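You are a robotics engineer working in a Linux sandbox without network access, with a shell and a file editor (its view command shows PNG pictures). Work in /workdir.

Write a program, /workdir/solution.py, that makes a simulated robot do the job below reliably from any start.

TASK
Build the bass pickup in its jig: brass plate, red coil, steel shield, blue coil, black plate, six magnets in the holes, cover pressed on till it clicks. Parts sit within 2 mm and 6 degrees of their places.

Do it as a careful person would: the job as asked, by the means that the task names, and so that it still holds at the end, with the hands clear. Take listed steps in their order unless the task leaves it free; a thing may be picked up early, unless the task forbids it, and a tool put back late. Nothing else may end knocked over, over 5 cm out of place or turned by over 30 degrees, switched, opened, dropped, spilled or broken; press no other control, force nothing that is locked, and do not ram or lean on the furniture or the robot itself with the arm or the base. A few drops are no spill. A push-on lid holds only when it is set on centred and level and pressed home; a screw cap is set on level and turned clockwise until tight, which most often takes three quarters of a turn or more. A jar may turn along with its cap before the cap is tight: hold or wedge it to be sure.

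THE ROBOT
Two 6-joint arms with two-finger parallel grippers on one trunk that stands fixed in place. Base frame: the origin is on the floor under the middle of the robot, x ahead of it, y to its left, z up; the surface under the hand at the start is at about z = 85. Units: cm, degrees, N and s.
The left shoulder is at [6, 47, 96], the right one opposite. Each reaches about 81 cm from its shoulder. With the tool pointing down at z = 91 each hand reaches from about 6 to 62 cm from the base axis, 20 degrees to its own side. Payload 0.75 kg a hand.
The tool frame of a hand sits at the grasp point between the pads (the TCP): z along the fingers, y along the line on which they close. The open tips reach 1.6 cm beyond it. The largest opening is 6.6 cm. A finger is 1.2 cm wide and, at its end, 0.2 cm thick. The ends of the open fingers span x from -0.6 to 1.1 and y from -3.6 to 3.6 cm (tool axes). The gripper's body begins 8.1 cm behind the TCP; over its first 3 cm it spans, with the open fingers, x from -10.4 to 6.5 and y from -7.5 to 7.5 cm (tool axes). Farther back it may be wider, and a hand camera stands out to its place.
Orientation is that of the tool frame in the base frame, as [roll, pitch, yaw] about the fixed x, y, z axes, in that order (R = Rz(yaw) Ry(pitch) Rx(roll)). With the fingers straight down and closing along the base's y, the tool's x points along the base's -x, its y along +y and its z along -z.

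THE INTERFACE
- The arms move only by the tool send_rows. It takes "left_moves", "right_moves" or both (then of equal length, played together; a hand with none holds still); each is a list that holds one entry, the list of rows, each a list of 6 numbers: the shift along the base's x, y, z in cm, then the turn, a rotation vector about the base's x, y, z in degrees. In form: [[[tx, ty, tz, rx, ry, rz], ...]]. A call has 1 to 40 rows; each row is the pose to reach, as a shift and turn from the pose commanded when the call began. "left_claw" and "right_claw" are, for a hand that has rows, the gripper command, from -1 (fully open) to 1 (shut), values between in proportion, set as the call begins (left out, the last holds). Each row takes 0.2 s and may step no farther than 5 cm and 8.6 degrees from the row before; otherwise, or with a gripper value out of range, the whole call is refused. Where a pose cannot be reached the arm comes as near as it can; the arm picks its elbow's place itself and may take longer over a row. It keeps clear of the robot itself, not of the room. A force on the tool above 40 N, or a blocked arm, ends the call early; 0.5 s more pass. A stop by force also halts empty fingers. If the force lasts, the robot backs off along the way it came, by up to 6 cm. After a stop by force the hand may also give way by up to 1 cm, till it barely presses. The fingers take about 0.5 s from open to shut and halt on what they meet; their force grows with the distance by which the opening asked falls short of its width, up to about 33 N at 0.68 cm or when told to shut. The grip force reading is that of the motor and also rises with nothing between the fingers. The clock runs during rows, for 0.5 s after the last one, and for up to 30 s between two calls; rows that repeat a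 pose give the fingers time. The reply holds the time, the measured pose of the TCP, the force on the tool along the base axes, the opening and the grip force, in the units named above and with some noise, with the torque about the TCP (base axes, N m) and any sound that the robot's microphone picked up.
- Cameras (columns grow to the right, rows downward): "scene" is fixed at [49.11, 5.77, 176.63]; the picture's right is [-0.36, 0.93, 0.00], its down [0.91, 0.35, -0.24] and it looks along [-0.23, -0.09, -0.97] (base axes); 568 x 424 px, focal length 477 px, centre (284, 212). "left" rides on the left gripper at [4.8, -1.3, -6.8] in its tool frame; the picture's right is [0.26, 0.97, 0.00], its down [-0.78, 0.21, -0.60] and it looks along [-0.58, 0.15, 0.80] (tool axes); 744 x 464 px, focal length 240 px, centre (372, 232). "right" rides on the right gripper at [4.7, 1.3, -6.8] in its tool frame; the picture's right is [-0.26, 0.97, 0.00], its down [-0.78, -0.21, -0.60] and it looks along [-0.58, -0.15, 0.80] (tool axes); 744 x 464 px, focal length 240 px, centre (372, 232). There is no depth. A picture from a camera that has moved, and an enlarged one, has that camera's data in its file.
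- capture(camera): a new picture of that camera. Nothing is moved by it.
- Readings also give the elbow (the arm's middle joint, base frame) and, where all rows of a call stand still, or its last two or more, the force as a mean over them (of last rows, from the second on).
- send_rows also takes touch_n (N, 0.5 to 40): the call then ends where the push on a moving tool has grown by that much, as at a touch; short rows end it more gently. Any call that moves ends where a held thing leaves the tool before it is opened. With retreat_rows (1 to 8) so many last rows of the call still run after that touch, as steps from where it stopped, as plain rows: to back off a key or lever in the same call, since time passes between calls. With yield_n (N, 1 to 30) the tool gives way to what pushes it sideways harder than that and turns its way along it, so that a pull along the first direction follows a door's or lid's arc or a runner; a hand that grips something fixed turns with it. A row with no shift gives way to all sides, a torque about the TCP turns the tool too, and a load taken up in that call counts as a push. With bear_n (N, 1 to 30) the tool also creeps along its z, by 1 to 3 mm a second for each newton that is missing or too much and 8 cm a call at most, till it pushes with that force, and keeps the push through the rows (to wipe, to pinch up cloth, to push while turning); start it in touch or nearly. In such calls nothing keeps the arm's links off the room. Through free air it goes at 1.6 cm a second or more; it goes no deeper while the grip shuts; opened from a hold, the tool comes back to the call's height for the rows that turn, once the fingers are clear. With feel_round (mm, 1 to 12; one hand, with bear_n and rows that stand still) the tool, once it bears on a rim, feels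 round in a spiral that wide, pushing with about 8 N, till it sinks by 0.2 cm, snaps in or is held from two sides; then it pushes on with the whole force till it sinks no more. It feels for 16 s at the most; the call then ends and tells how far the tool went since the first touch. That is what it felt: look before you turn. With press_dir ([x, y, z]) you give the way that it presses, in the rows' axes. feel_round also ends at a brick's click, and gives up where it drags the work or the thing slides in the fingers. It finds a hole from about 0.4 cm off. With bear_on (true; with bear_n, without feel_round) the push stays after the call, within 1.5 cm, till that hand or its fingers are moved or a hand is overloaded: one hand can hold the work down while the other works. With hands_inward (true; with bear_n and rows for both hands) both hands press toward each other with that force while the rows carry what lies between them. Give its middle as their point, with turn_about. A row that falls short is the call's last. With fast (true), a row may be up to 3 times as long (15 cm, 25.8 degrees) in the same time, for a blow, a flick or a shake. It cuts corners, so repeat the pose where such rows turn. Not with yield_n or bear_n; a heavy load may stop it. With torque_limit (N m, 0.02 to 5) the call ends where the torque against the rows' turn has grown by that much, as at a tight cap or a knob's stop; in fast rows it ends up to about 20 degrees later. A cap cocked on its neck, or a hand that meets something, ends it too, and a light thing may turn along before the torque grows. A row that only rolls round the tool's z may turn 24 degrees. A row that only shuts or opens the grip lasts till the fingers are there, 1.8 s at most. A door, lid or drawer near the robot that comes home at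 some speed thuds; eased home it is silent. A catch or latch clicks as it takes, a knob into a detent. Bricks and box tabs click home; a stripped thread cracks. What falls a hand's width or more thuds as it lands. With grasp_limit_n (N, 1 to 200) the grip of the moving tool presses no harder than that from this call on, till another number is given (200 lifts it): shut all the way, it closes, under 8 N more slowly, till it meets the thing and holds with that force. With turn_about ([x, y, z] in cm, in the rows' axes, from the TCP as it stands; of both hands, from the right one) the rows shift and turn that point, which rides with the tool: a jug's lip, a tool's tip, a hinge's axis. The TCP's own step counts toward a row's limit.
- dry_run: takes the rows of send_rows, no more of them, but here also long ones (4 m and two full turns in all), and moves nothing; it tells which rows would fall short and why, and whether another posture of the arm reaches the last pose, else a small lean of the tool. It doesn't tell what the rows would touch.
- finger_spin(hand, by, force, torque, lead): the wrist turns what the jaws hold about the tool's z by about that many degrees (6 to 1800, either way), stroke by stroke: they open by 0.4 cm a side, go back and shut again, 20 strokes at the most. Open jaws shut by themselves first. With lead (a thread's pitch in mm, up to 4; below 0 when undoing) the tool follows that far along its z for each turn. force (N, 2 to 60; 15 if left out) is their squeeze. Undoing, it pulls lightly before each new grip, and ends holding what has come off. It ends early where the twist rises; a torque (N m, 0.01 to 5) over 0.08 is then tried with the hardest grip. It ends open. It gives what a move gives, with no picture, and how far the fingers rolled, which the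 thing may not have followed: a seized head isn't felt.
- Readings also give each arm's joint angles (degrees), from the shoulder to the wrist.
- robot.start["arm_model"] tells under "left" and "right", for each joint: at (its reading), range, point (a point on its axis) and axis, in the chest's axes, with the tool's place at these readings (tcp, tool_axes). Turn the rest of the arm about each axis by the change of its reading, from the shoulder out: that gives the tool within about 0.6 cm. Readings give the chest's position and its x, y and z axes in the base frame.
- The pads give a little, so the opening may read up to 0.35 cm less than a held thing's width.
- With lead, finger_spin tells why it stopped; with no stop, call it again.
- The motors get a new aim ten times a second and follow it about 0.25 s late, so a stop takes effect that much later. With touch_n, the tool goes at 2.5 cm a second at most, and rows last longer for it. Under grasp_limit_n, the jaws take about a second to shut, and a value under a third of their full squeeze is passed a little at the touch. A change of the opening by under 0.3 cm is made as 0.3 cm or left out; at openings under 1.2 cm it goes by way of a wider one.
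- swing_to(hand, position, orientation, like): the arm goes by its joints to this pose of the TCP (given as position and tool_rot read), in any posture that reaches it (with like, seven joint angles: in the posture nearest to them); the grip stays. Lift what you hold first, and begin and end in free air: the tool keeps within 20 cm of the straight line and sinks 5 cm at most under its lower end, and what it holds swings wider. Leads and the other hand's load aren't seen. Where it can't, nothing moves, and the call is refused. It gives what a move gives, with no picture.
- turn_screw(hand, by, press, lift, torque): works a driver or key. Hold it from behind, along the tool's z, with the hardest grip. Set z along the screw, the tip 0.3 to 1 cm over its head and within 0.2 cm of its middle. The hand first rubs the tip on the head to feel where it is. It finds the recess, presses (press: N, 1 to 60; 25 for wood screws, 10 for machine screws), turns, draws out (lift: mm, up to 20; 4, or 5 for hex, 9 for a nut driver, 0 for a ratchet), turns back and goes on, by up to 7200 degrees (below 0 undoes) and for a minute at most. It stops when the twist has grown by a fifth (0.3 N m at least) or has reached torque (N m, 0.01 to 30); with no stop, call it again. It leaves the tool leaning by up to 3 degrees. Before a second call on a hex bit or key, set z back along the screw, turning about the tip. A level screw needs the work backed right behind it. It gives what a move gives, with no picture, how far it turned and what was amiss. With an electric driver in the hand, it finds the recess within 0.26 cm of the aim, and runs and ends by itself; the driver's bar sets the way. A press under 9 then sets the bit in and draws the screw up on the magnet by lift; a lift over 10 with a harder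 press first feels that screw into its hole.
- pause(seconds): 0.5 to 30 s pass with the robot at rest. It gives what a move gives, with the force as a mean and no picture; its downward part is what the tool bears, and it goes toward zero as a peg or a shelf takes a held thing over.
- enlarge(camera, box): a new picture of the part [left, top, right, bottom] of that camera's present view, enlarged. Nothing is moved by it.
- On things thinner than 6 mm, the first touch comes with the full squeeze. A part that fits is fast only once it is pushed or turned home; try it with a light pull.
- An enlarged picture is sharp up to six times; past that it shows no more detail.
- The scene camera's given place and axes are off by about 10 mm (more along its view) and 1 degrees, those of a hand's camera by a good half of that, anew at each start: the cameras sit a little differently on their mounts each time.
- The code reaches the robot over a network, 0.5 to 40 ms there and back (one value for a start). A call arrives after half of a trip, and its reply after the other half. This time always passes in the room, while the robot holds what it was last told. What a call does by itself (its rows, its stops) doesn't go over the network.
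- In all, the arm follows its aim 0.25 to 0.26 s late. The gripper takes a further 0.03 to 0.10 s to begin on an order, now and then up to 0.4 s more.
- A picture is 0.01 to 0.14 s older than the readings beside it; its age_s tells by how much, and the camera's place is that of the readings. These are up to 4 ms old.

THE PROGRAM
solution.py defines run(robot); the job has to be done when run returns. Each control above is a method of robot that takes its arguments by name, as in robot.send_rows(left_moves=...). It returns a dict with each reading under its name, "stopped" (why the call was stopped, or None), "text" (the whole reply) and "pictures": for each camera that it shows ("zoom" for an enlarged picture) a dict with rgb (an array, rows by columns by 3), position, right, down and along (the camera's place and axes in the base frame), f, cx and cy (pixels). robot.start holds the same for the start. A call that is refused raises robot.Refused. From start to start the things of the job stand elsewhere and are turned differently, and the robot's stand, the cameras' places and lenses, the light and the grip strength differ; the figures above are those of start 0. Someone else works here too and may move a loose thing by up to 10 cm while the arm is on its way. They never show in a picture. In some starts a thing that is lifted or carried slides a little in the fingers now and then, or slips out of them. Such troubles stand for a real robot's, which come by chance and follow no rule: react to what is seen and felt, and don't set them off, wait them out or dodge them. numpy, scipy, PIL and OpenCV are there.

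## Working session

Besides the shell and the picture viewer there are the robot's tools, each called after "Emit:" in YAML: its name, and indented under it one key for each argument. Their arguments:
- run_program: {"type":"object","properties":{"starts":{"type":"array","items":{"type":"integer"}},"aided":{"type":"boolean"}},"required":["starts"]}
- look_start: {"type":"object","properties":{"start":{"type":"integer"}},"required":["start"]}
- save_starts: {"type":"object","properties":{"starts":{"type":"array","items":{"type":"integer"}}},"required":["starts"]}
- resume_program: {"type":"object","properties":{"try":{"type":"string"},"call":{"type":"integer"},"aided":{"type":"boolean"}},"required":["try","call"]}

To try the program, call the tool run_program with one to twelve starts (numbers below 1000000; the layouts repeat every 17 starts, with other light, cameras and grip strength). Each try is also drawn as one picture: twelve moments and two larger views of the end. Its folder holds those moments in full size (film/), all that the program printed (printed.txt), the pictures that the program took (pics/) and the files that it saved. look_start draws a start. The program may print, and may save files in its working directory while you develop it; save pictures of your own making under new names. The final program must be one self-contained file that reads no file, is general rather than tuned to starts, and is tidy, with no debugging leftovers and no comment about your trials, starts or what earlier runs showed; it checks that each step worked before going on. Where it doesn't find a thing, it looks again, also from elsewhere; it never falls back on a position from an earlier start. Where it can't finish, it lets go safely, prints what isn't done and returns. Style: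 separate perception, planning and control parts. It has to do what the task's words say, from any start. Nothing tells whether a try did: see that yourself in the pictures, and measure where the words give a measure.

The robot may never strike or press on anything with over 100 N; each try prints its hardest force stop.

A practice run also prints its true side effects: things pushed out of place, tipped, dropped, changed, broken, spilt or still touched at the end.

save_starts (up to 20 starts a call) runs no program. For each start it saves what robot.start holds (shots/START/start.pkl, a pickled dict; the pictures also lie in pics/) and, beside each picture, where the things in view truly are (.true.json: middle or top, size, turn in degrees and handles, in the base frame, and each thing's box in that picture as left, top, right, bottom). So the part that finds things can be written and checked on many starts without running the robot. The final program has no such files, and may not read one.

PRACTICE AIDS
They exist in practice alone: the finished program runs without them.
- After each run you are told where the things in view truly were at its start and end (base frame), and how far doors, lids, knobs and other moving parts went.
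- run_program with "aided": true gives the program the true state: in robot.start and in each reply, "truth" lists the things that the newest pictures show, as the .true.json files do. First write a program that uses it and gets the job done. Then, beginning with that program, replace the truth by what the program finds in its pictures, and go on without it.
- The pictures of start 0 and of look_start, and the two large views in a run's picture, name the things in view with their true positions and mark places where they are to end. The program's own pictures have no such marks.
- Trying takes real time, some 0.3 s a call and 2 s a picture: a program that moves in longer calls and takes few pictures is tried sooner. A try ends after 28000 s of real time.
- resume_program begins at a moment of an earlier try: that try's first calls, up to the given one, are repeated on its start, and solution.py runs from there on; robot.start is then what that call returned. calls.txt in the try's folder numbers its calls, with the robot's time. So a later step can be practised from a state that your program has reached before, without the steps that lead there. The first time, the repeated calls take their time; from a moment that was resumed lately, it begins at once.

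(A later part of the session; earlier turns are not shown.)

View /workdir/dev/a.png

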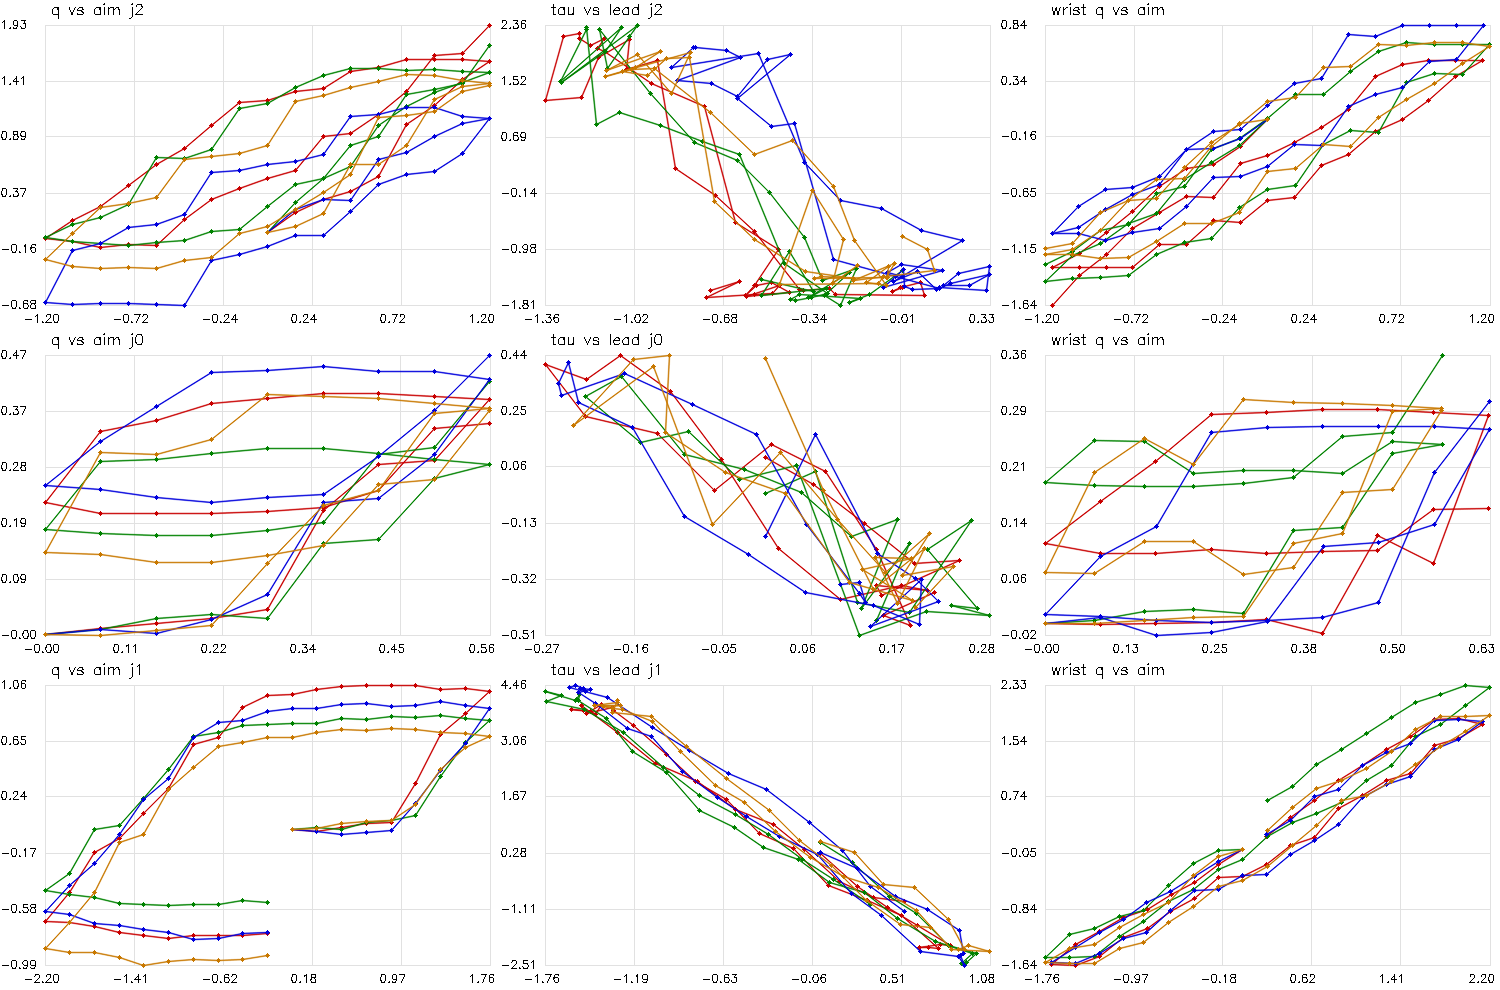

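```bash
cd /workdir && ls -la . src dev runs && cat src/a_geo.py src/b_shapes.py
```

```text
.:
total 80
drwxr-xr-x  9 agent agent  4096 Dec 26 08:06 .
drwxr-xr-x 22 root  root   4096 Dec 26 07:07 ..
drwxr-xr-x  2 agent agent  4096 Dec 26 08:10 __pycache__
drwxr-xr-x  2 agent agent  4096 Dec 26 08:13 dev
drwxr-xr-x  2 agent agent  4096 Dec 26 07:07 pics
drwxr-xr-x 12 agent agent  4096 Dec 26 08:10 runs
drwxr-xr-x 19 agent agent  4096 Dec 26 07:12 shots
-rw-r--r--  1 agent agent 37013 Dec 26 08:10 solution.py
drwxr-xr-x  2 agent agent  4096 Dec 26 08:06 src
drwxr-xr-x  3 agent agent  4096 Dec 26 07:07 start0

dev:
total 10080
drwxr-xr-x 2 agent agent    4096 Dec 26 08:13 .
drwxr-xr-x 9 agent agent    4096 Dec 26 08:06 ..
-rw-r--r-- 1 agent agent    1126 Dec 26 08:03 G.json
-rw-r--r-- 1 agent agent  495477 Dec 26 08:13 a.png
-rw-r--r-- 1 agent agent     800 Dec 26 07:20 an1.py
-rw-r--r-- 1 agent agent     807 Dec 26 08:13 an10.py
-rw-r--r-- 1 agent agent    1979 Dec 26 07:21 an2.py
-rw-r--r-- 1 agent agent     730 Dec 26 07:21 an3.py
-rw-r--r-- 1 agent agent    1130 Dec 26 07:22 an4.py
-rw-r--r-- 1 agent agent     650 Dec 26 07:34 an5.py
-rw-r--r-- 1 agent agent 1039747 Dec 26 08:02 b.png
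-rw-r--r-- 1 agent agent   12444 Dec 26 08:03 ba.pkl
-rw-r--r-- 1 agent agent    6852 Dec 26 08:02 ba.py
-rwxr-xr-x 1 agent agent     157 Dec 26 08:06 build.sh
-rw-r--r-- 1 agent agent 2164376 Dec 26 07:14 c.png
-rw-r--r-- 1 agent agent    5777 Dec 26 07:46 cams.pkl
-rw-r--r-- 1 agent agent    1501 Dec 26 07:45 common.py
-rw-r--r-- 1 agent agent    3753 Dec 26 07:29 ctl0.py
-rw-r--r-- 1 agent agent    1316 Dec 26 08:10 exp10.py
-rw-r--r-- 1 agent agent    1321 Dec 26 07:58 exp8.py
-rw-r--r-- 1 agent agent    1382 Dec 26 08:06 exp9.py
-rw-r--r-- 1 agent agent    1462 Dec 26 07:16 exp_head.py
-rw-r--r-- 1 agent agent    2892 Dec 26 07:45 fing.py
-rw-r--r-- 1 agent agent    1172 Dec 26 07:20 kin.py
-rw-r--r-- 1 agent agent     391 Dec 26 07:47 ls5.py
-rw-r--r-- 1 agent agent     457 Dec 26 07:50 m0.pkl
-rw-r--r-- 1 agent agent     628 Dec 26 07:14 mont.py
-rw-r--r-- 1 agent agent     855 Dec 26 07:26 pic.py
-rw-r--r-- 1 agent agent     932 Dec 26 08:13 plot.py
-rw-r--r-- 1 agent agent     613 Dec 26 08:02 rect.py
-rw-r--r-- 1 agent agent 3390861 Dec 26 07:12 sheet0.png
-rw-r--r-- 1 agent agent 3083849 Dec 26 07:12 sheet1.png
-rw-r--r-- 1 agent agent     518 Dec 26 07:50 t1.py
-rw-r--r-- 1 agent agent    1921 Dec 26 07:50 t2.py
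-rw-r--r-- 1 agent agent     988 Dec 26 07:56 t3.py

runs:
total 48
drwxr-xr-x 12 agent agent 4096 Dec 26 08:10 .
drwxr-xr-x  9 agent agent 4096 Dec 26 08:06 ..
drwxr-xr-x  4 agent agent 4096 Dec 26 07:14 002_start0
drwxr-xr-x  4 agent agent 4096 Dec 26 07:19 003_start0
drwxr-xr-x  4 agent agent 4096 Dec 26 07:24 004_start0
drwxr-xr-x  4 agent agent 4096 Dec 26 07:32 005_start0
drwxr-xr-x  4 agent agent 4096 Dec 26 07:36 006_start1
drwxr-xr-x  4 agent agent 4096 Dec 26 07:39 007_start2
drwxr-xr-x  4 agent agent 4096 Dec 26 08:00 008_start0
drwxr-xr-x  4 agent agent 4096 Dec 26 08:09 009_start3
drwxr-xr-x  4 agent agent 4096 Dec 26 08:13 010_start3
drwxr-xr-x  4 agent agent 4096 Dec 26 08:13 010_start8

src:
total 52
drwxr-xr-x 2 agent agent  4096 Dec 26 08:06 .
drwxr-xr-x 9 agent agent  4096 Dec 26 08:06 ..
-rw-r--r-- 1 agent agent  1919 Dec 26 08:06 a_geo.py
-rw-r--r-- 1 agent agent  7558 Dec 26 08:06 b_shapes.py
-rw-r--r-- 1 agent agent 15366 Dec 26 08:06 c_vision.py
-rw-r--r-- 1 agent agent   589 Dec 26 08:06 f_plan.py
-rw-r--r-- 1 agent agent 10265 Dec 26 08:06 g_arm.py
import copy
from dataclasses import dataclass

import cv2
import numpy as np
from scipy.linalg import block_diag
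from scipy.spatial.transform import Rotation


# ======================================================================================
# Rigid-body helpers. Poses are 4x4 matrices; lengths are in cm and angles in degrees.
# ======================================================================================

def turn(vector):
    """Rotation matrix of a rotation vector."""
    return cv2.Rodrigues(np.radians(np.asarray(vector, float)))[0]


def turn_vector(matrix):
    return Rotation.from_matrix(matrix).as_rotvec(degrees=True)


def pose(position=(0, 0, 0), rotation=None):
    result = np.eye(4)
    result[:3, 3] = position
    if rotation is not None:
        result[:3, :3] = rotation
    return result


def flat_pose(position, yaw):
    return pose(position, turn([0, 0, yaw]))


def inverse(frame):
    rotation = frame[:3, :3].T
    return pose(-rotation @ frame[:3, 3], rotation)


def apply(frame, points):
    return np.asarray(points, float) @ frame[:3, :3].T + frame[:3, 3]


def difference(goal, frame):
    """Shift and turn, in the outer axes, that take frame to goal."""
    return np.r_[goal[:3, 3] - frame[:3, 3], turn_vector(goal[:3, :3] @ frame[:3, :3].T)]


def moved(frame, step):
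    """Frame shifted and turned about its own origin, in the outer axes."""
    rotation = turn(step[3:]) @ frame[:3, :3] if len(step) > 3 else frame[:3, :3]
    return pose(frame[:3, 3] + step[:3], rotation)


def raised(frame, height):
    return moved(frame, [0, 0, height])


def yaw_of(frame):
    return np.degrees(np.arctan2(frame[1, 0], frame[0, 0]))


def lean_of(frame):
    return np.degrees(np.arccos(np.clip(frame[2, 2], -1, 1)))


def wrap(angle, period=360.0):
    return (angle + period / 2) % period - period / 2


def norm(vector):
    return float(np.linalg.norm(vector))


# ======================================================================================
# What the things look like. A thing's frame sits in the middle of its underside, with x
# along its length and z up.
# ======================================================================================

BENCH = 85.0
SAMPLE = 0.06                       # spacing of the points along a modelled edge
HOLES = (np.arange(6) - 2.5) * 1.7  # places of the magnet holes along a part
PIN_X, PIN_RADIUS, PIN_TOP = 5.6, 0.18, 2.9
JIG_TOP, FENCE, RAIL_TOP = 1.4, 0.44, 1.3
MAGNET_RADIUS, MAGNET_LENGTH = 0.475, 2.8
SOCKETS = [(x, y, 0.5) for y in (-1.9, 1.9) for x in (-4.0, 0.0, 4.0)]


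class Shape:
    """The edges by which a thing is recognised and the blocks with which it hides others."""

    def __init__(self, length, width, height):
        self.size = np.array([length, width, height])
        self.edges = np.zeros((0, 12))  # point, tangent, wall's normal, wall's height, trust, at foot
        self.posts = []                 # upright cylinders: x, y, radius, foot, top
        self.blocks = []                # lowest and highest corner

    def add(self, points, tangents, wall, trust, foot_trust=0.0):
        """Edges that run anticlockwise round a face, with a wall of that height below."""
        count = len(points)
        normals = np.cross(tangents, [0, 0, 1])
        top = np.c_[points, tangents, normals, np.tile([wall, trust, 0], (count, 1))]
        foot = np.c_[points - [0, 0, wall], tangents, normals, np.tile([-wall, foot_trust, 1], (count, 1))]
        self.edges = np.vstack([self.edges] + [top] * (trust > 0) + [foot] * (foot_trust > 0))

    def line(self, start, end, wall=0.0, trust=1.0, foot_trust=0.0):
        start, end = np.array(start, float), np.array(end, float)
        count = max(1, round(norm(end - start) / SAMPLE))
        points = start + np.outer((np.arange(count) + 0.5) / count, end - start)
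        self.add(points, np.tile((end - start) / norm(end - start), (count, 1)), wall, trust, foot_trust)

    def arc(self, centre, radius, first=0, last=360, wall=0.0, trust=1.0, foot_trust=0.0):
        count = max(1, round(radius * np.radians(abs(last - first)) / SAMPLE))
        angles = np.radians(first + (last - first) * (np.arange(count) + 0.5) / count)
        outward = np.c_[np.cos(angles), np.sin(angles), np.zeros(count)]
        tangents = np.sign(last - first) * np.cross([0, 0, 1], outward)
        self.add(np.array(centre) + radius * outward, tangents, wall, trust, foot_trust)

    def hole(self, centre, radius, wall, trust=1.0):
        self.arc(centre, radius, 360, 0, wall, trust)

    def outline(self, centre, length, width, corner=0.0, wall=0.0, trust=1.0, foot_trust=0.0):
        inset = max(corner, 0.08)
        for quarter in range(4):
            frame = flat_pose(centre, 90 * quarter)
            out, along = (length / 2, width / 2) if quarter % 2 == 0 else (width / 2, length / 2)
            self.line(*apply(frame, [[out, inset - along, 0], [out, along - inset, 0]]), wall, trust, foot_trust)
            if corner:
                middle = apply(frame, [out - corner, along - corner, 0])
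                self.arc(middle, corner, 90 * quarter, 90 * quarter + 90, wall, trust, foot_trust)

    def block(self, x, y, length, width, foot, top):
        self.blocks.append([[x - length / 2, y - width / 2, foot], [x + length / 2, y + width / 2, top]])

    def post(self, x, y, radius, foot, top):
        self.posts.append((x, y, radius, foot, top))
        self.block(x, y, 1.7 * radius, 1.7 * radius, foot, top)


def layer_shape(height, foot_trust=0.0, stripes=False):
    shape = Shape(12.2, 2.7, height)
    shape.outline((0, 0, height), 12.19, 2.69, 0.53, height, foot_trust=foot_trust)
    shape.block(0, 0, 12.2, 2.7, 0, height)
    for x in HOLES:
        shape.hole((x, 0, height), 0.492, height)
    for side in (-1, 1):
        shape.hole((side * PIN_X, 0, height), 0.215, height)
        if stripes:
            shape.outline((0, side * 0.97, height), 10.41, 0.58)
    return shape


def brass_shape():
    shape = Shape(13.2, 3.4, 0.3)
    shape.outline((0, 0, 0.28), 13.14, 3.4, 0, 0.26, foot_trust=1.0)
    shape.block(0, 0, 13.2, 3.4, 0, 0.3)
    for side in (-1, 1):
        shape.post(side * PIN_X, 0, PIN_RADIUS, 0.3, PIN_TOP - 0.25)
    return shape


def cover_shape():
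    shape = Shape(13.0, 3.4, 2.7)
    shape.outline((0, 0, 2.7), 13.03, 3.4, 0.32, 2.7, foot_trust=0.5)
    shape.block(0, 0, 13.0, 3.4, 0, 2.7)
    for x in HOLES:
        shape.hole((x, 0, 2.7), 0.517, 0.15)
    return shape


def magnet_shape():
    shape = Shape(2 * MAGNET_RADIUS, 2 * MAGNET_RADIUS, MAGNET_LENGTH)
    shape.arc((0, 0, MAGNET_LENGTH - 0.08), MAGNET_RADIUS, wall=2.7)
    shape.arc((0, 0, MAGNET_LENGTH), MAGNET_RADIUS - 0.08, trust=0.5)
    shape.post(0, 0, MAGNET_RADIUS, 0.1, MAGNET_LENGTH - 0.1)
    return shape


def jig_shape():
    shape = Shape(17.0, 6.4, JIG_TOP)
    shape.outline((0, 0, JIG_TOP - 0.02), 17.0, 6.38, 0.12, JIG_TOP - 0.15, foot_trust=0.2)
    shape.block(0, 0, 17.0, 6.4, 0, JIG_TOP)
    for end in (-1, 1):
        shape.arc((end * 7.82, 0, JIG_TOP + 0.04), 0.333)
        for side in (-1, 1):
            for x, y, length, width in ((6.845, 1.34, 0.37, 1.57), (6.06, 1.94, 1.19, 0.37)):
                shape.outline((end * x, side * y, JIG_TOP + FENCE - 0.02), length, width, 0, FENCE, 0.3)
                shape.block(end * x, side * y, length, width, JIG_TOP, JIG_TOP + FENCE - 0.02)
    return shape


def parts_rack_shape():
    shape = Shape(38.0, 13.6, RAIL_TOP)
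    shape.outline((0, 0, 0.51), 37.9, 13.57, 0, 0.4)
    shape.block(0, 0, 37.9, 13.6, 0, 0.5)
    for side in (-1, 1):
        shape.outline((0, side * 4.185, RAIL_TOP), 37.9, 0.98, 0, 0.8, 0.6)
        shape.block(0, side * 4.185, 37.9, 0.98, 0.5, RAIL_TOP)
    return shape


def magnet_rack_shape():
    shape = Shape(11.6, 6.8, 1.4)
    shape.outline((0, 0, 1.4), 11.6, 6.8, 0, 1.3)
    shape.block(0, 0, 11.6, 6.8, 0, 1.4)
    return shape


SHAPES = {
    'jig': jig_shape(),
    'parts rack': parts_rack_shape(),
    'magnet rack': magnet_rack_shape(),
    'brass plate': brass_shape(),
    'red coil': layer_shape(1.0, stripes=True),
    'steel shield': layer_shape(0.2),
    'blue coil': layer_shape(1.0, stripes=True),
    'black plate': layer_shape(0.2, foot_trust=1.0),
    'cover': cover_shape(),
    'magnet': magnet_shape(),
}



def finger_shape(opening):
    """The edges of both fingers that a hand camera sees against the bench, in the tool frame."""
    shape = Shape(0, 0, 0)
    for side in (-1, 1):
        place = np.array([[0.714, 0.018, 1.6], [-0.25, 0.018, 1.6], [-1.136, 0.263, -0.9],
                          [0.714, 0.233, 1.6], [1.238, 1.294, -0.9]]) + [0, opening / 2, 0]
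        place[:, 1] *= side
        for start, end, first, last in ((0, 1, 0.1, 0.9), (1, 2, 0.05, 1.4), (3, 4, 0.05, 0.85)):
            shape.line(*(place[start] + share * (place[end] - place[start]) for share in (first, last)))
    return shape


def finger_hulls(opening):
    """For each finger, the corners of two solids that together enclose it, in the tool frame."""
    sections = [(1.66, -0.33, 0.79, -0.04, 0.3), (-0.9, -1.24, 1.33, 0.17, 1.4),
                (-2.2, -1.72, 1.55, 0.28, 1.95), (-5.5, -3.0, 2.3, 0.3, 5.8)]
    return [np.array([[x, side * (opening / 2 + y), z] for z, *spans in sections[first:first + count]
                      for x in spans[:2] for y in spans[2:]])
            for side in (-1, 1) for first, count in ((0, 3), (2, 2))]
```

```bash
cd /workdir && cat src/c_vision.py src/f_plan.py src/g_arm.py
```

```text
# ======================================================================================
# Perception, part 1: fitting modelled edges to pictures.
# ======================================================================================

SPACING = 2.5     # pixels between the places at which an edge is measured
EDGE_NOISE = 1.5  # pixels; generous, since neighbouring measurements err alike


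class Thing:
    """A shape at a pose; doubt is the spread of that pose's shift and turn."""

    def __init__(self, name, frame, doubt=(0, 0, 0, 0, 0, 0), shape=None):
        self.name = name
        self.shape = shape or SHAPES[name]
        self.frame = frame
        self.doubt = np.array(doubt, float)
        self.seen = 0.0     # length of its edges in view at the last fit, in pixels
        self.support = 0.0  # share of that length which the picture bore out


class View:
    """One picture, ready for the search for edges."""

    def __init__(self, picture):
        axes = np.array([picture['right'], picture['down'], picture['along']], float).T
        self.camera = pose(picture['position'], Rotation.from_matrix(axes).as_matrix())
        self.focal = float(picture['f'])
        self.centre = np.array([picture['cx'], picture['cy']], float)
        self.rgb = np.asarray(picture['rgb'], np.uint8)
        self.size = np.array(self.rgb.shape[1::-1])
        self.free = np.ones(self.rgb.shape[:2], np.uint8)
        smooth = cv2.GaussianBlur(self.rgb.astype(np.float32), (0, 0), 0.8)
        scale = 1 / (8 * (40 + 0.4 * cv2.GaussianBlur(smooth.mean(axis=2), (0, 0), 3)))[..., None]
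        across = cv2.Sobel(smooth, cv2.CV_32F, 1, 0) * scale
        down = cv2.Sobel(smooth, cv2.CV_32F, 0, 1) * scale
        # Squared contrast, with the edge's direction as a doubled angle.
        self.contrast = np.dstack([(across ** 2 - down ** 2).sum(axis=2), 2 * (across * down).sum(axis=2)])

    def pixels(self, local):
        return self.centre + self.focal * local[..., :2] / np.maximum(local[..., 2:], 0.05)

    def project(self, points, camera):
        return self.pixels(apply(inverse(camera), points))

    def sample(self, image, pixels):
        grid = (pixels - 0.5).astype(np.float32)
        return cv2.remap(image, grid[..., 0], grid[..., 1], cv2.INTER_LINEAR, borderMode=cv2.BORDER_CONSTANT)

    def shows(self, pixels, margin=3):
        inside = np.all((pixels > margin) & (pixels < self.size - margin), axis=-1)
        cells = np.clip(pixels, 0, self.size - 1).astype(int)
        return inside & (self.free[cells[..., 1], cells[..., 0]] > 0)

    def blank(self, corners):
        cv2.fillPoly(self.free, [np.clip(corners, -5000, 5000).astype(np.int32)], 0)

    def field(self, blur):
        """Edge directions, all of about equal strength, spread over that many pixels."""
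        strength = np.linalg.norm(self.contrast, axis=2, keepdims=True)
        return cv2.GaussianBlur(self.contrast / (strength + 0.06 ** 2) * self.free[..., None], (0, 0), blur)

    def nearest_edges(self, pixels, normals, reach):
        """Offset along each normal to the likeliest edge, and how clear that edge is."""
        steps = np.arange(-np.ceil(reach) - 1, np.ceil(reach) + 1.1, 0.5 if reach < 4 else 1.0)
        contrast = self.sample(self.contrast, pixels[:, None] + steps[:, None] * normals[:, None])
        strength = np.sqrt(np.maximum(0, np.einsum('nsk,nk->ns', contrast, doubled(normals))))
        before, here, after = strength[:, :-2], strength[:, 1:-1], strength[:, 2:]
        clear = np.where((here >= before) & (here > after), here ** 2 / (here ** 2 + 0.05 ** 2), 0)
        best = np.argmax(clear * np.sqrt(here) * np.exp(-0.5 * (steps[1:-1] / (0.6 * reach)) ** 2), axis=1)
        rows = np.arange(len(pixels))
        before, here, after = before[rows, best], here[rows, best], after[rows, best]
        between = np.clip(0.5 * (after - before) / (2 * here - before - after + 1e-9), -0.5, 0.5)
        return steps[best + 1] + between * (steps[1] - steps[0]), clear[rows, best]


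def doubled(normals):
    return np.stack([normals[..., 0] ** 2 - normals[..., 1] ** 2, 2 * normals[..., 0] * normals[..., 1]], axis=-1)


def hidden(points, eye, thing, margin):
    """Whether the thing's blocks, grown by the margin, stand between the eye and each point."""
    if not thing.shape.blocks:
        return np.zeros(len(points), bool)
    inward = inverse(thing.frame)
    start = apply(inward, eye)
    rays = apply(inward, points) - start
    blocks = np.array(thing.shape.blocks) + np.outer([-1, 1], [margin, margin, -0.02]) - start
    cuts = blocks[None] / np.where(np.abs(rays) < 1e-9, 1e-9, rays)[:, None, None]
    enter, leave = cuts.min(axis=2).max(axis=2), cuts.max(axis=2).min(axis=2)
    return np.any((enter < leave) & (enter < 1) & (leave > 0), axis=1)


def post_edges(shape, eye):
    """The outlines that the shape's cylinders show to an eye given in its frame."""
    rows = []
    for x, y, radius, foot, top in shape.posts:
        heights = np.arange(foot + SAMPLE, top, SAMPLE)
        distance = np.hypot(eye[0] - x, eye[1] - y)
        if distance > 1.5 * radius:
            for side in (-1, 1):
                angle = np.arctan2(eye[1] - y, eye[0] - x) + side * np.arccos(radius / distance)
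                edge = np.tile([x + radius * np.cos(angle), y + radius * np.sin(angle), 0,
                                0, 0, 1, 0, 0, 0, 0, 1, 0], (len(heights), 1))
                edge[:, 2] = heights
                rows.append(edge)
    return rows


def image_normals(view, camera, points, tangents):
    """Pixels of the points, the edges' normals there and the pixels that one sample spans."""
    pixels = view.project(points, camera)
    along = view.project(points + SAMPLE * tangents, camera) - pixels
    span = np.linalg.norm(along, axis=1) + 1e-9
    return pixels, along[:, ::-1] * [1, -1] / span[:, None], span


def visible_edges(view, camera, thing, others):
    """Points, tangents and weights of the thing's edges that can be told apart in the view."""
    eye = apply(inverse(thing.frame), camera[:3, 3])
    edges = np.vstack([thing.shape.edges] + post_edges(thing.shape, eye))
    local_camera = inverse(thing.frame) @ camera
    pixels, normals, span = image_normals(view, local_camera, edges[:, :3], edges[:, 3:6])
    wall = np.abs(np.sum(normals * (view.project(edges[:, :3] - np.outer(edges[:, 9], [0, 0, 1]), local_camera)
                                    - pixels), axis=1))
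    facing = np.sum(edges[:, 6:9] * (eye - edges[:, :3]), axis=1) > 0
    usable = np.where(edges[:, 11] > 0, facing & ((wall > 3.5) | (edges[:, 10] >= 1)),
                      ~facing | (wall < 0.7) | (wall > 3.5))
    usable &= view.shows(pixels) & (apply(inverse(local_camera), edges[:, :3])[:, 2] > 1)
    chosen = np.flatnonzero(usable)
    travelled = np.cumsum(np.minimum(span[chosen], SPACING)) // SPACING
    edges = edges[chosen[np.diff(travelled, prepend=0) > 0]]
    points = apply(thing.frame, edges[:, :3])
    shown = ~hidden(points, camera[:3, 3], thing, -0.15)
    for other in others:
        if other is not thing:
            shown &= ~hidden(points, camera[:3, 3], other, 0.08)
    return edges[shown, :3], edges[shown, 3:6], edges[shown, 10]


def pixel_slopes(view, camera, points, normals):
    """How far each point's pixel goes along its normal when the point is shifted."""
    local = apply(inverse(camera), points)
    slope = np.c_[normals, -np.sum(normals * local[:, :2], axis=1) / local[:, 2]] * view.focal / local[:, 2:]
    return slope @ camera[:3, :3].T


def measure(view, camera, frame, edges, reach):
    """Pixel offsets of the edges, their weights, and the offsets' change with a shift of each point."""
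    points, tangents = apply(frame, edges[0]), edges[1] @ frame[:3, :3].T
    pixels, normals, _ = image_normals(view, camera, points, tangents)
    offsets, clear = view.nearest_edges(pixels, normals, reach)
    return points, offsets, clear * edges[2], pixel_slopes(view, camera, points, normals)


def motion_slopes(points, slope, centre):
    """Change of each pixel offset with a shift of the points and their turn about the centre."""
    return np.c_[slope, np.radians(np.cross(points - centre, slope))]


def spread(doubt):
    return np.diag(np.maximum(doubt, 1e-4) ** 2)


@dataclass
class Fit:
    """A camera and things as a picture shows them. The score is the length of edge borne out."""
    camera: np.ndarray
    covariance: np.ndarray
    things: list

    @property
    def score(self):
        return sum(thing.seen * thing.support for thing in self.things)

    @property
    def support(self):
        return self.score / max(1.0, sum(thing.seen for thing in self.things))


def fit(views, camera, covariance, things, blockers=(), reaches=(4, 3, 2, 1.5), start=None):
    """Adjust a camera and copies of the things, within their doubts, till the edges match the views.

    The views share the camera. Start is a first guess for the camera and each thing.
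    """
    priors = [camera] + [thing.frame for thing in things]
    frames = list(start or priors)
    things = [copy.copy(thing) for thing in things]
    stiffness = block_diag(np.linalg.inv(covariance), *(np.linalg.inv(spread(thing.doubt)) for thing in things))
    for index, reach in enumerate(reaches):
        for thing, frame in zip(things, frames[1:]):
            thing.frame, thing.seen, thing.support = frame, 0.0, 0.0
        if index in (0, len(reaches) - 2):
            sights = [(number, view, visible_edges(view, frames[0], thing, things + list(blockers)))
                      for number, thing in enumerate(things) for view in views]
            sights = [sight for sight in sights if len(sight[2][0])]
        if not sights:
            return Fit(camera, covariance, things)
        measured = []
        for number, view, edges in sights:
            points, offsets, weights, slope = measure(view, frames[0], frames[number + 1], edges, reach)
            rows = np.zeros((len(points), len(stiffness)))
            rows[:, :6] = -motion_slopes(points, slope, frames[0][:3, 3])
            rows[:, 6 * number + 6:6 * number + 12] = motion_slopes(points, slope, frames[number + 1][:3, 3])
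            measured.append((rows, offsets, weights, edges[2], np.full(len(points), number)))
        rows, offsets, weights, trust, owners = map(np.concatenate, zip(*measured))
        pull = stiffness @ np.concatenate([difference(prior, frame) for prior, frame in zip(priors, frames)])
        step = np.zeros(len(stiffness))
        for width in (0.7, 0.45, 0.3):
            robust = weights / (1 + ((offsets - rows @ step) / (width * reach)) ** 2) ** 2 / EDGE_NOISE ** 2
            information = rows.T @ (rows * robust[:, None]) + stiffness
            step = np.linalg.solve(information, rows.T @ (robust * offsets) + pull)
        frames = [moved(frame, part) for frame, part in zip(frames, step.reshape(-1, 6))]
    agreed = weights * (np.abs(offsets - rows @ step) < 1.0)
    posterior = np.linalg.inv(information)
    for number, thing in enumerate(things):
        thing.frame = frames[number + 1]
        thing.seen = SPACING * trust[owners == number].sum()
        thing.support = SPACING * agreed[owners == number].sum() / max(thing.seen, SPACING)
        thing.doubt = np.sqrt(np.diag(posterior))[6 * number + 6:6 * number + 12]
    return Fit(frames[0], posterior[:6, :6], things)


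def motions_about(centre, steps):
    motions = np.tile(np.eye(4), (len(steps), 1, 1))
    motions[:, :3, :3] = Rotation.from_rotvec(steps[:, 3:], degrees=True).as_matrix()
    motions[:, :3, 3] = centre + steps[:, :3] - motions[:, :3, :3] @ centre
    return motions


def lattice(counts):
    """All integer vectors within the ellipsoid of these half axes."""
    axes = [np.arange(-int(count), int(count) + 1) for count in counts]
    grid = np.stack(np.meshgrid(*axes, indexing='ij'), axis=-1).reshape(-1, len(counts))
    return grid[np.sum((grid / np.maximum(counts, 1e-9)) ** 2, axis=1) <= 1.2]


def likely_motions(view, camera, things, blockers, centre, covariance, count=3):
    """The rigid motions of all the things together, about the centre, that best match the view.

    The motions that the covariance allows are tried coarsely on blurred edges, the best ever more finely.
    """
    sights = [(thing, visible_edges(view, camera, thing, list(things) + list(blockers))) for thing in things]
    points = np.vstack([apply(thing.frame, edges[0]) for thing, edges in sights])
    tangents = np.vstack([edges[1] @ thing.frame[:3, :3].T for thing, edges in sights])
    trust = np.concatenate([edges[2] for _, edges in sights])
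    if len(points) < 10:
        return []
    points, tangents, trust = (part[::1 + len(points) // 260] for part in (points, tangents, trust))
    normals = image_normals(view, camera, points, tangents)[1]
    directions = doubled(normals) * trust[:, None]
    root = np.linalg.cholesky(covariance)
    slopes = motion_slopes(points, pixel_slopes(view, camera, points, normals), centre) @ root
    _, pixel_spread, axes = np.linalg.svd(slopes / np.sqrt(len(points)), full_matrices=False)
    pixel_spread += 1e-6
    per_pixel = axes @ root.T / pixel_spread[:, None]
    pitch = 2.0
    while np.prod(2 * np.floor(3 * pixel_spread / pitch) + 1) > 250000:
        pitch *= 1.15
    trials = lattice(3 * pixel_spread / pitch) * pitch
    while True:
        field, scores = view.field(0.6 * pitch), []
        for batch in np.array_split(trials, 1 + len(trials) // 2000):
            local = inverse(camera) @ motions_about(centre, batch @ per_pixel)
            landing = view.pixels(points @ local[:, :3, :3].transpose(0, 2, 1) + local[:, None, :3, 3])
            scores.append(np.einsum('mnk,nk->m', view.sample(field, landing), directions))
        scores = np.concatenate(scores) * np.exp(-0.01 * np.sum((trials / pixel_spread) ** 2, axis=1))
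        best = []
        while len(best) < (count if pitch <= 2 else 10 * count) and scores.max() > -np.inf:
            best.append(trials[np.argmax(scores)])
            scores[np.linalg.norm(trials - best[-1], axis=1) < 1.5 * pitch] = -np.inf
        if pitch <= 2:
            return list(motions_about(centre, np.array(best) @ per_pixel))
        pitch = max(2.0, pitch / 1.8)
        trials = np.vstack(np.array(best)[:, None] + lattice(1.6 * (3 * pixel_spread > pitch)) * pitch)


def place_camera(views, camera, covariance, things, blockers=()):
    """The best fit of a camera whose pose may be far off."""
    motions = likely_motions(views[-1], camera, things, blockers, camera[:3, 3], covariance)
    starts = [[inverse(motion) @ camera] + [thing.frame for thing in things] for motion in motions] + [None]
    return max((fit(views, camera, covariance, things, blockers, start=start) for start in starts),
               key=lambda result: result.support)


def place_thing(view, camera, thing, blockers=()):
    """The best fit of a thing whose pose may be far off, seen by a camera whose pose is known."""
    motions = likely_motions(view, camera, [thing], blockers, thing.frame[:3, 3], spread(thing.doubt))
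    starts = [[camera, motion @ thing.frame] for motion in motions] + [None]
    return max((fit([view], camera, spread(np.zeros(6)), [thing], blockers, start=start) for start in starts),
               key=lambda result: result.support).things[0]


# ======================================================================================
# Planning: how to hold each thing so that one arm can both take it and set it down.
# ======================================================================================

COMFORTABLE, FARTHEST = 56.3, 58.8  # distances of the wrist from the shoulder


def pointing_down(position, yaw=0.0, tilt=0.0):
    """A tool pose with the fingers down, their tips swung by the tilt toward the yaw's direction."""
    return pose(position, turn([0, 0, yaw]) @ turn([0, -tilt, 0]) @ np.diag([-1.0, 1, -1]))


# ======================================================================================
# Control: one arm with soft, sticking joints and readings that are somewhat off.
# ======================================================================================

JOINTS = [0, 1, 3, 4, 5, 6]
# How far a joint's aim has to lead it before it slides, toward lower and toward higher angles.
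PLAY = np.array([[-0.14, -1.65, -0.42, -0.08, -0.1, -0.12], [0.14, 1.05, 0.42, 0.08, 0.1, 0.12]])
WRIST = np.array([0, 0, -20.0])  # in the tool frame
FULL_OPENING = 6.6


class Trouble(Exception):
    """A step did not work out."""


class Kinematics:
    def __init__(self, model, chest):
        self.zero = np.array(model['at'])[JOINTS]
        self.range = np.array(model['range'])[JOINTS]
        self.points = apply(chest, model['point'])[JOINTS]
        axes = np.array(model['axis'])[JOINTS] @ chest[:3, :3].T
        self.axes = axes / np.linalg.norm(axes, axis=1)[:, None]
        self.home = chest @ pose(model['tcp'], Rotation.from_matrix(np.array(model['tool_axes']).T).as_matrix())
        self.shoulder = self.points[1]

    def forward(self, joints):
        """The tool's pose, and its shift and turn for one degree of each joint."""
        frame, axes, points = np.eye(4), [], []
        for axis, point, angle in zip(self.axes, self.points, joints - self.zero):
            axes.append(frame[:3, :3] @ axis)
            points.append(apply(frame, point))
            rotation = turn(axis * angle)
            frame = frame @ pose(point - rotation @ point, rotation)
        frame = frame @ self.home
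        return frame, np.c_[np.radians(np.cross(axes, frame[:3, 3] - np.array(points))), axes].T

    def solve(self, goal, joints):
        """The joint angles near the given ones that bring the tool to the goal, or None."""
        joints = np.array(joints, float)
        for _ in range(60):
            frame, jacobian = self.forward(joints)
            error = difference(goal, frame)
            if norm(error) < 1e-3:
                return joints if np.all((joints > self.range[:, 0]) & (joints < self.range[:, 1])) else None
            step = np.linalg.solve(jacobian.T @ jacobian + 1e-6 * np.eye(6), jacobian.T @ error)
            joints += step / max(1, np.abs(step).max() / 15)
        return None


class Calibration:
    """Kalman filter for how the true tool pose differs from the one that is read.

    Its state holds an offset for each joint, a fixed shift, and a shift and turn that hold only nearby.
    """

    NEARBY = np.array([0.12, 0.12, 0.1, 0.5, 0.5, 0.4])

    def __init__(self, kinematics):
        self.kinematics = kinematics
        self.state = np.zeros(15)
        self.covariance = spread(np.r_[1.0, 0.6, 0.8, 3.0, 3.0, 3.0, 1.5, 1.5, 0.6, self.NEARBY])

    def tool(self, joints):
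        frame, jacobian = self.kinematics.forward(joints + self.state[:6])
        return moved(frame, self.state[9:] + np.r_[self.state[6:9], 0, 0, 0]), jacobian

    def joints(self, tool, near):
        goal = moved(tool, -self.state[9:] - np.r_[self.state[6:9], 0, 0, 0])
        joints = self.kinematics.solve(goal, near + self.state[:6])
        return None if joints is None else joints - self.state[:6]

    def travelled(self, joint_change):
        keep = np.r_[np.ones(9), np.full(6, np.exp(-norm(joint_change) / 60))]
        self.state *= keep
        self.covariance = self.covariance * np.outer(keep, keep)
        self.covariance[9:, 9:] += spread(self.NEARBY) * (1 - keep[-1] ** 2)

    def camera(self, joints, mount):
        """The pose expected of a camera on the tool, its covariance, and its change with the state."""
        tool, jacobian = self.tool(joints)
        camera = tool @ mount
        lever = np.eye(6)
        lever[:3, 3:] = np.radians(np.cross(np.eye(3), camera[:3, 3] - tool[:3, 3])).T
        slopes = lever @ np.c_[jacobian, np.eye(6)[:, :3], np.eye(6)]
        return camera, slopes @ self.covariance @ slopes.T + spread(np.repeat([0.01, 0.05], 3)), slopes

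    def learn(self, joints, mount, result):
        camera, covariance, slopes = self.camera(joints, mount)
        gain = self.covariance @ slopes.T @ np.linalg.inv(covariance)
        for _ in range(2):
            self.state += gain @ difference(result.camera, camera)
            camera = self.tool(joints)[0] @ mount
        self.covariance -= gain @ (covariance - result.covariance) @ gain.T


class Arm:
    """Moves the true tool, making up for the play of the joints."""

    def __init__(self, robot, side):
        self.robot, self.side = robot, side
        chest = pose(robot.start['chest position'], np.array(robot.start['chest axes']).T)
        self.kinematics = Kinematics(robot.start['arm_model'][side], chest)
        self.calibration = Calibration(self.kinematics)
        self.read(robot.start)
        self.aim = self.joints.copy()  # the joint angles of the commanded pose
        self.lead = np.zeros(6)        # where each aim lies within its joint's play
        self.heard = ''

    @property
    def tool(self):
        return self.calibration.tool(self.joints)[0]

    def reading(self, name):
        return self.reply[f'{self.side}_{name}']

    def read(self, reply):
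        """Take in a reply; the finely read tool pose refines the joint angles."""
        self.reply = reply
        joints = np.array(self.reading('joint angles'))[JOINTS]
        frame, jacobian = self.kinematics.forward(joints)
        rotation = Rotation.from_euler('xyz', self.reading('tool_rot'), degrees=True).as_matrix()
        weights = np.repeat([8.0, 1.0], 3)
        error = weights * difference(pose(self.reading('position'), rotation), frame)
        weighted = weights[:, None] * jacobian
        self.joints = joints + np.linalg.solve(weighted.T @ weighted + np.eye(6), weighted.T @ error)
        self.opening = self.reading('opening')

    def send(self, aims, opening=None, **options):
        """Run through the aims, given as joint angles; tells whether the call ran to its end."""
        before, origin = self.joints, self.kinematics.forward(self.aim)[0]
        rows = [difference(self.kinematics.forward(aim)[0], origin).tolist() for aim in aims]
        options[f'{self.side}_moves'] = [rows]
        if opening is not None:
            options[f'{self.side}_claw'] = float(np.clip(1 - 2 * opening / FULL_OPENING, -1, 1))
        self.read(self.robot.send_rows(**options))
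        self.heard += self.reply['text']
        self.calibration.travelled(self.joints - before)
        if self.reply['stopped'] or 'out of reach' in self.reply['text']:
            self.aim = self.joints + np.clip(self.aim - before - self.lead, -1.5, 1.5)
            self.lead = np.zeros(6)
            return False
        self.lead = np.clip(self.lead + aims[-1] - self.aim - (self.joints - before), *PLAY)
        self.aim = aims[-1]
        return True

    def grip(self, opening, rows=3, **options):
        return self.send([self.aim] * rows, opening, **options)

    def path(self, goals, pace):
        """Joint angles along straight lines through the goals, drawn in where they are out of reach."""
        path, start = [self.joints], self.tool
        for goal in goals:
            change = difference(goal, start)
            count = int(np.ceil(max(norm(change[:3]) / pace, norm(change[3:]) / 6.5, 1e-6)))
            for share in np.arange(1, count + 1) / count:
                frame = moved(start, change * share)
                inward = self.kinematics.shoulder - apply(frame, WRIST)
                excess = max(0.0, 1 - FARTHEST / norm(inward))
                joints = self.calibration.joints(moved(frame, excess * inward * [1, 1, 0]), path[-1])
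                if joints is None:
                    raise Trouble(f'the {self.side} hand cannot get there')
                path.append(joints)
            start = goal
        return path

    def move(self, *goals, opening=None, pace=3.0):
        """Go through the goals, arriving within a millimetre or two once the arm's sag there is known."""
        path, aims = self.path(goals, pace), []
        sag, lead = self.aim - self.joints - self.lead, self.lead
        for here, there in zip(path, path[1:]):
            change = there - here
            wanted = np.where(np.abs(change) > 0.04, np.where(change > 0, PLAY[1], PLAY[0]), lead)
            if abs(wanted[1] - lead[1]) > 0.5:
                aims.append(here + sag + np.r_[lead[0], wanted[1], lead[2:]])
            lead = wanted
            aims.append(there + sag + lead)
        resting = lead * [1, 0, 1, 1, 1, 1]  # a shoulder left under strain would creep on
        aims += [aims[-1], path[-1] + sag + resting]
        for first in range(0, len(aims), 40):
            if not self.send(aims[first:first + 40], opening):
                return False
        self.lead = np.where(np.abs(path[-1] - path[0]) > 0.3, resting, self.lead)
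        return True

    def slide(self, point, goal, pace=0.5):
        """Bring a point of the tool to the goal by shifts alone, which the arm follows more finely than turns."""
        joints, aim, lead, aims = self.joints, self.aim, self.lead, []
        start = apply(self.tool, point)
        count = int(np.ceil(norm(goal - start) / pace + 1e-6))
        for share in np.arange(1, count + 1) / count:
            tool, jacobian = self.calibration.tool(joints)
            response = jacobian[:3] + np.radians(np.cross(jacobian[3:].T, tool[:3, :3] @ point)).T
            wanted = start + share * (goal - start) - apply(tool, point)
            commanded, jacobian = self.kinematics.forward(aim)
            per_shift = np.linalg.inv(jacobian)[:, :3]
            shift = wanted.copy()
            for _ in range(80):
                strained = lead + per_shift @ shift
                shift += 0.4 * (wanted - response @ (strained - np.clip(strained, *PLAY)))
            after = self.kinematics.solve(moved(commanded, shift), aim)
            if after is None:
                raise Trouble(f'the {self.side} hand cannot get there')
            strained = lead + after - aim
            aim, lead = after, np.clip(strained, *PLAY)
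            joints = joints + strained - lead
            aims.append(aim)
        return self.send(aims + [aim])
```

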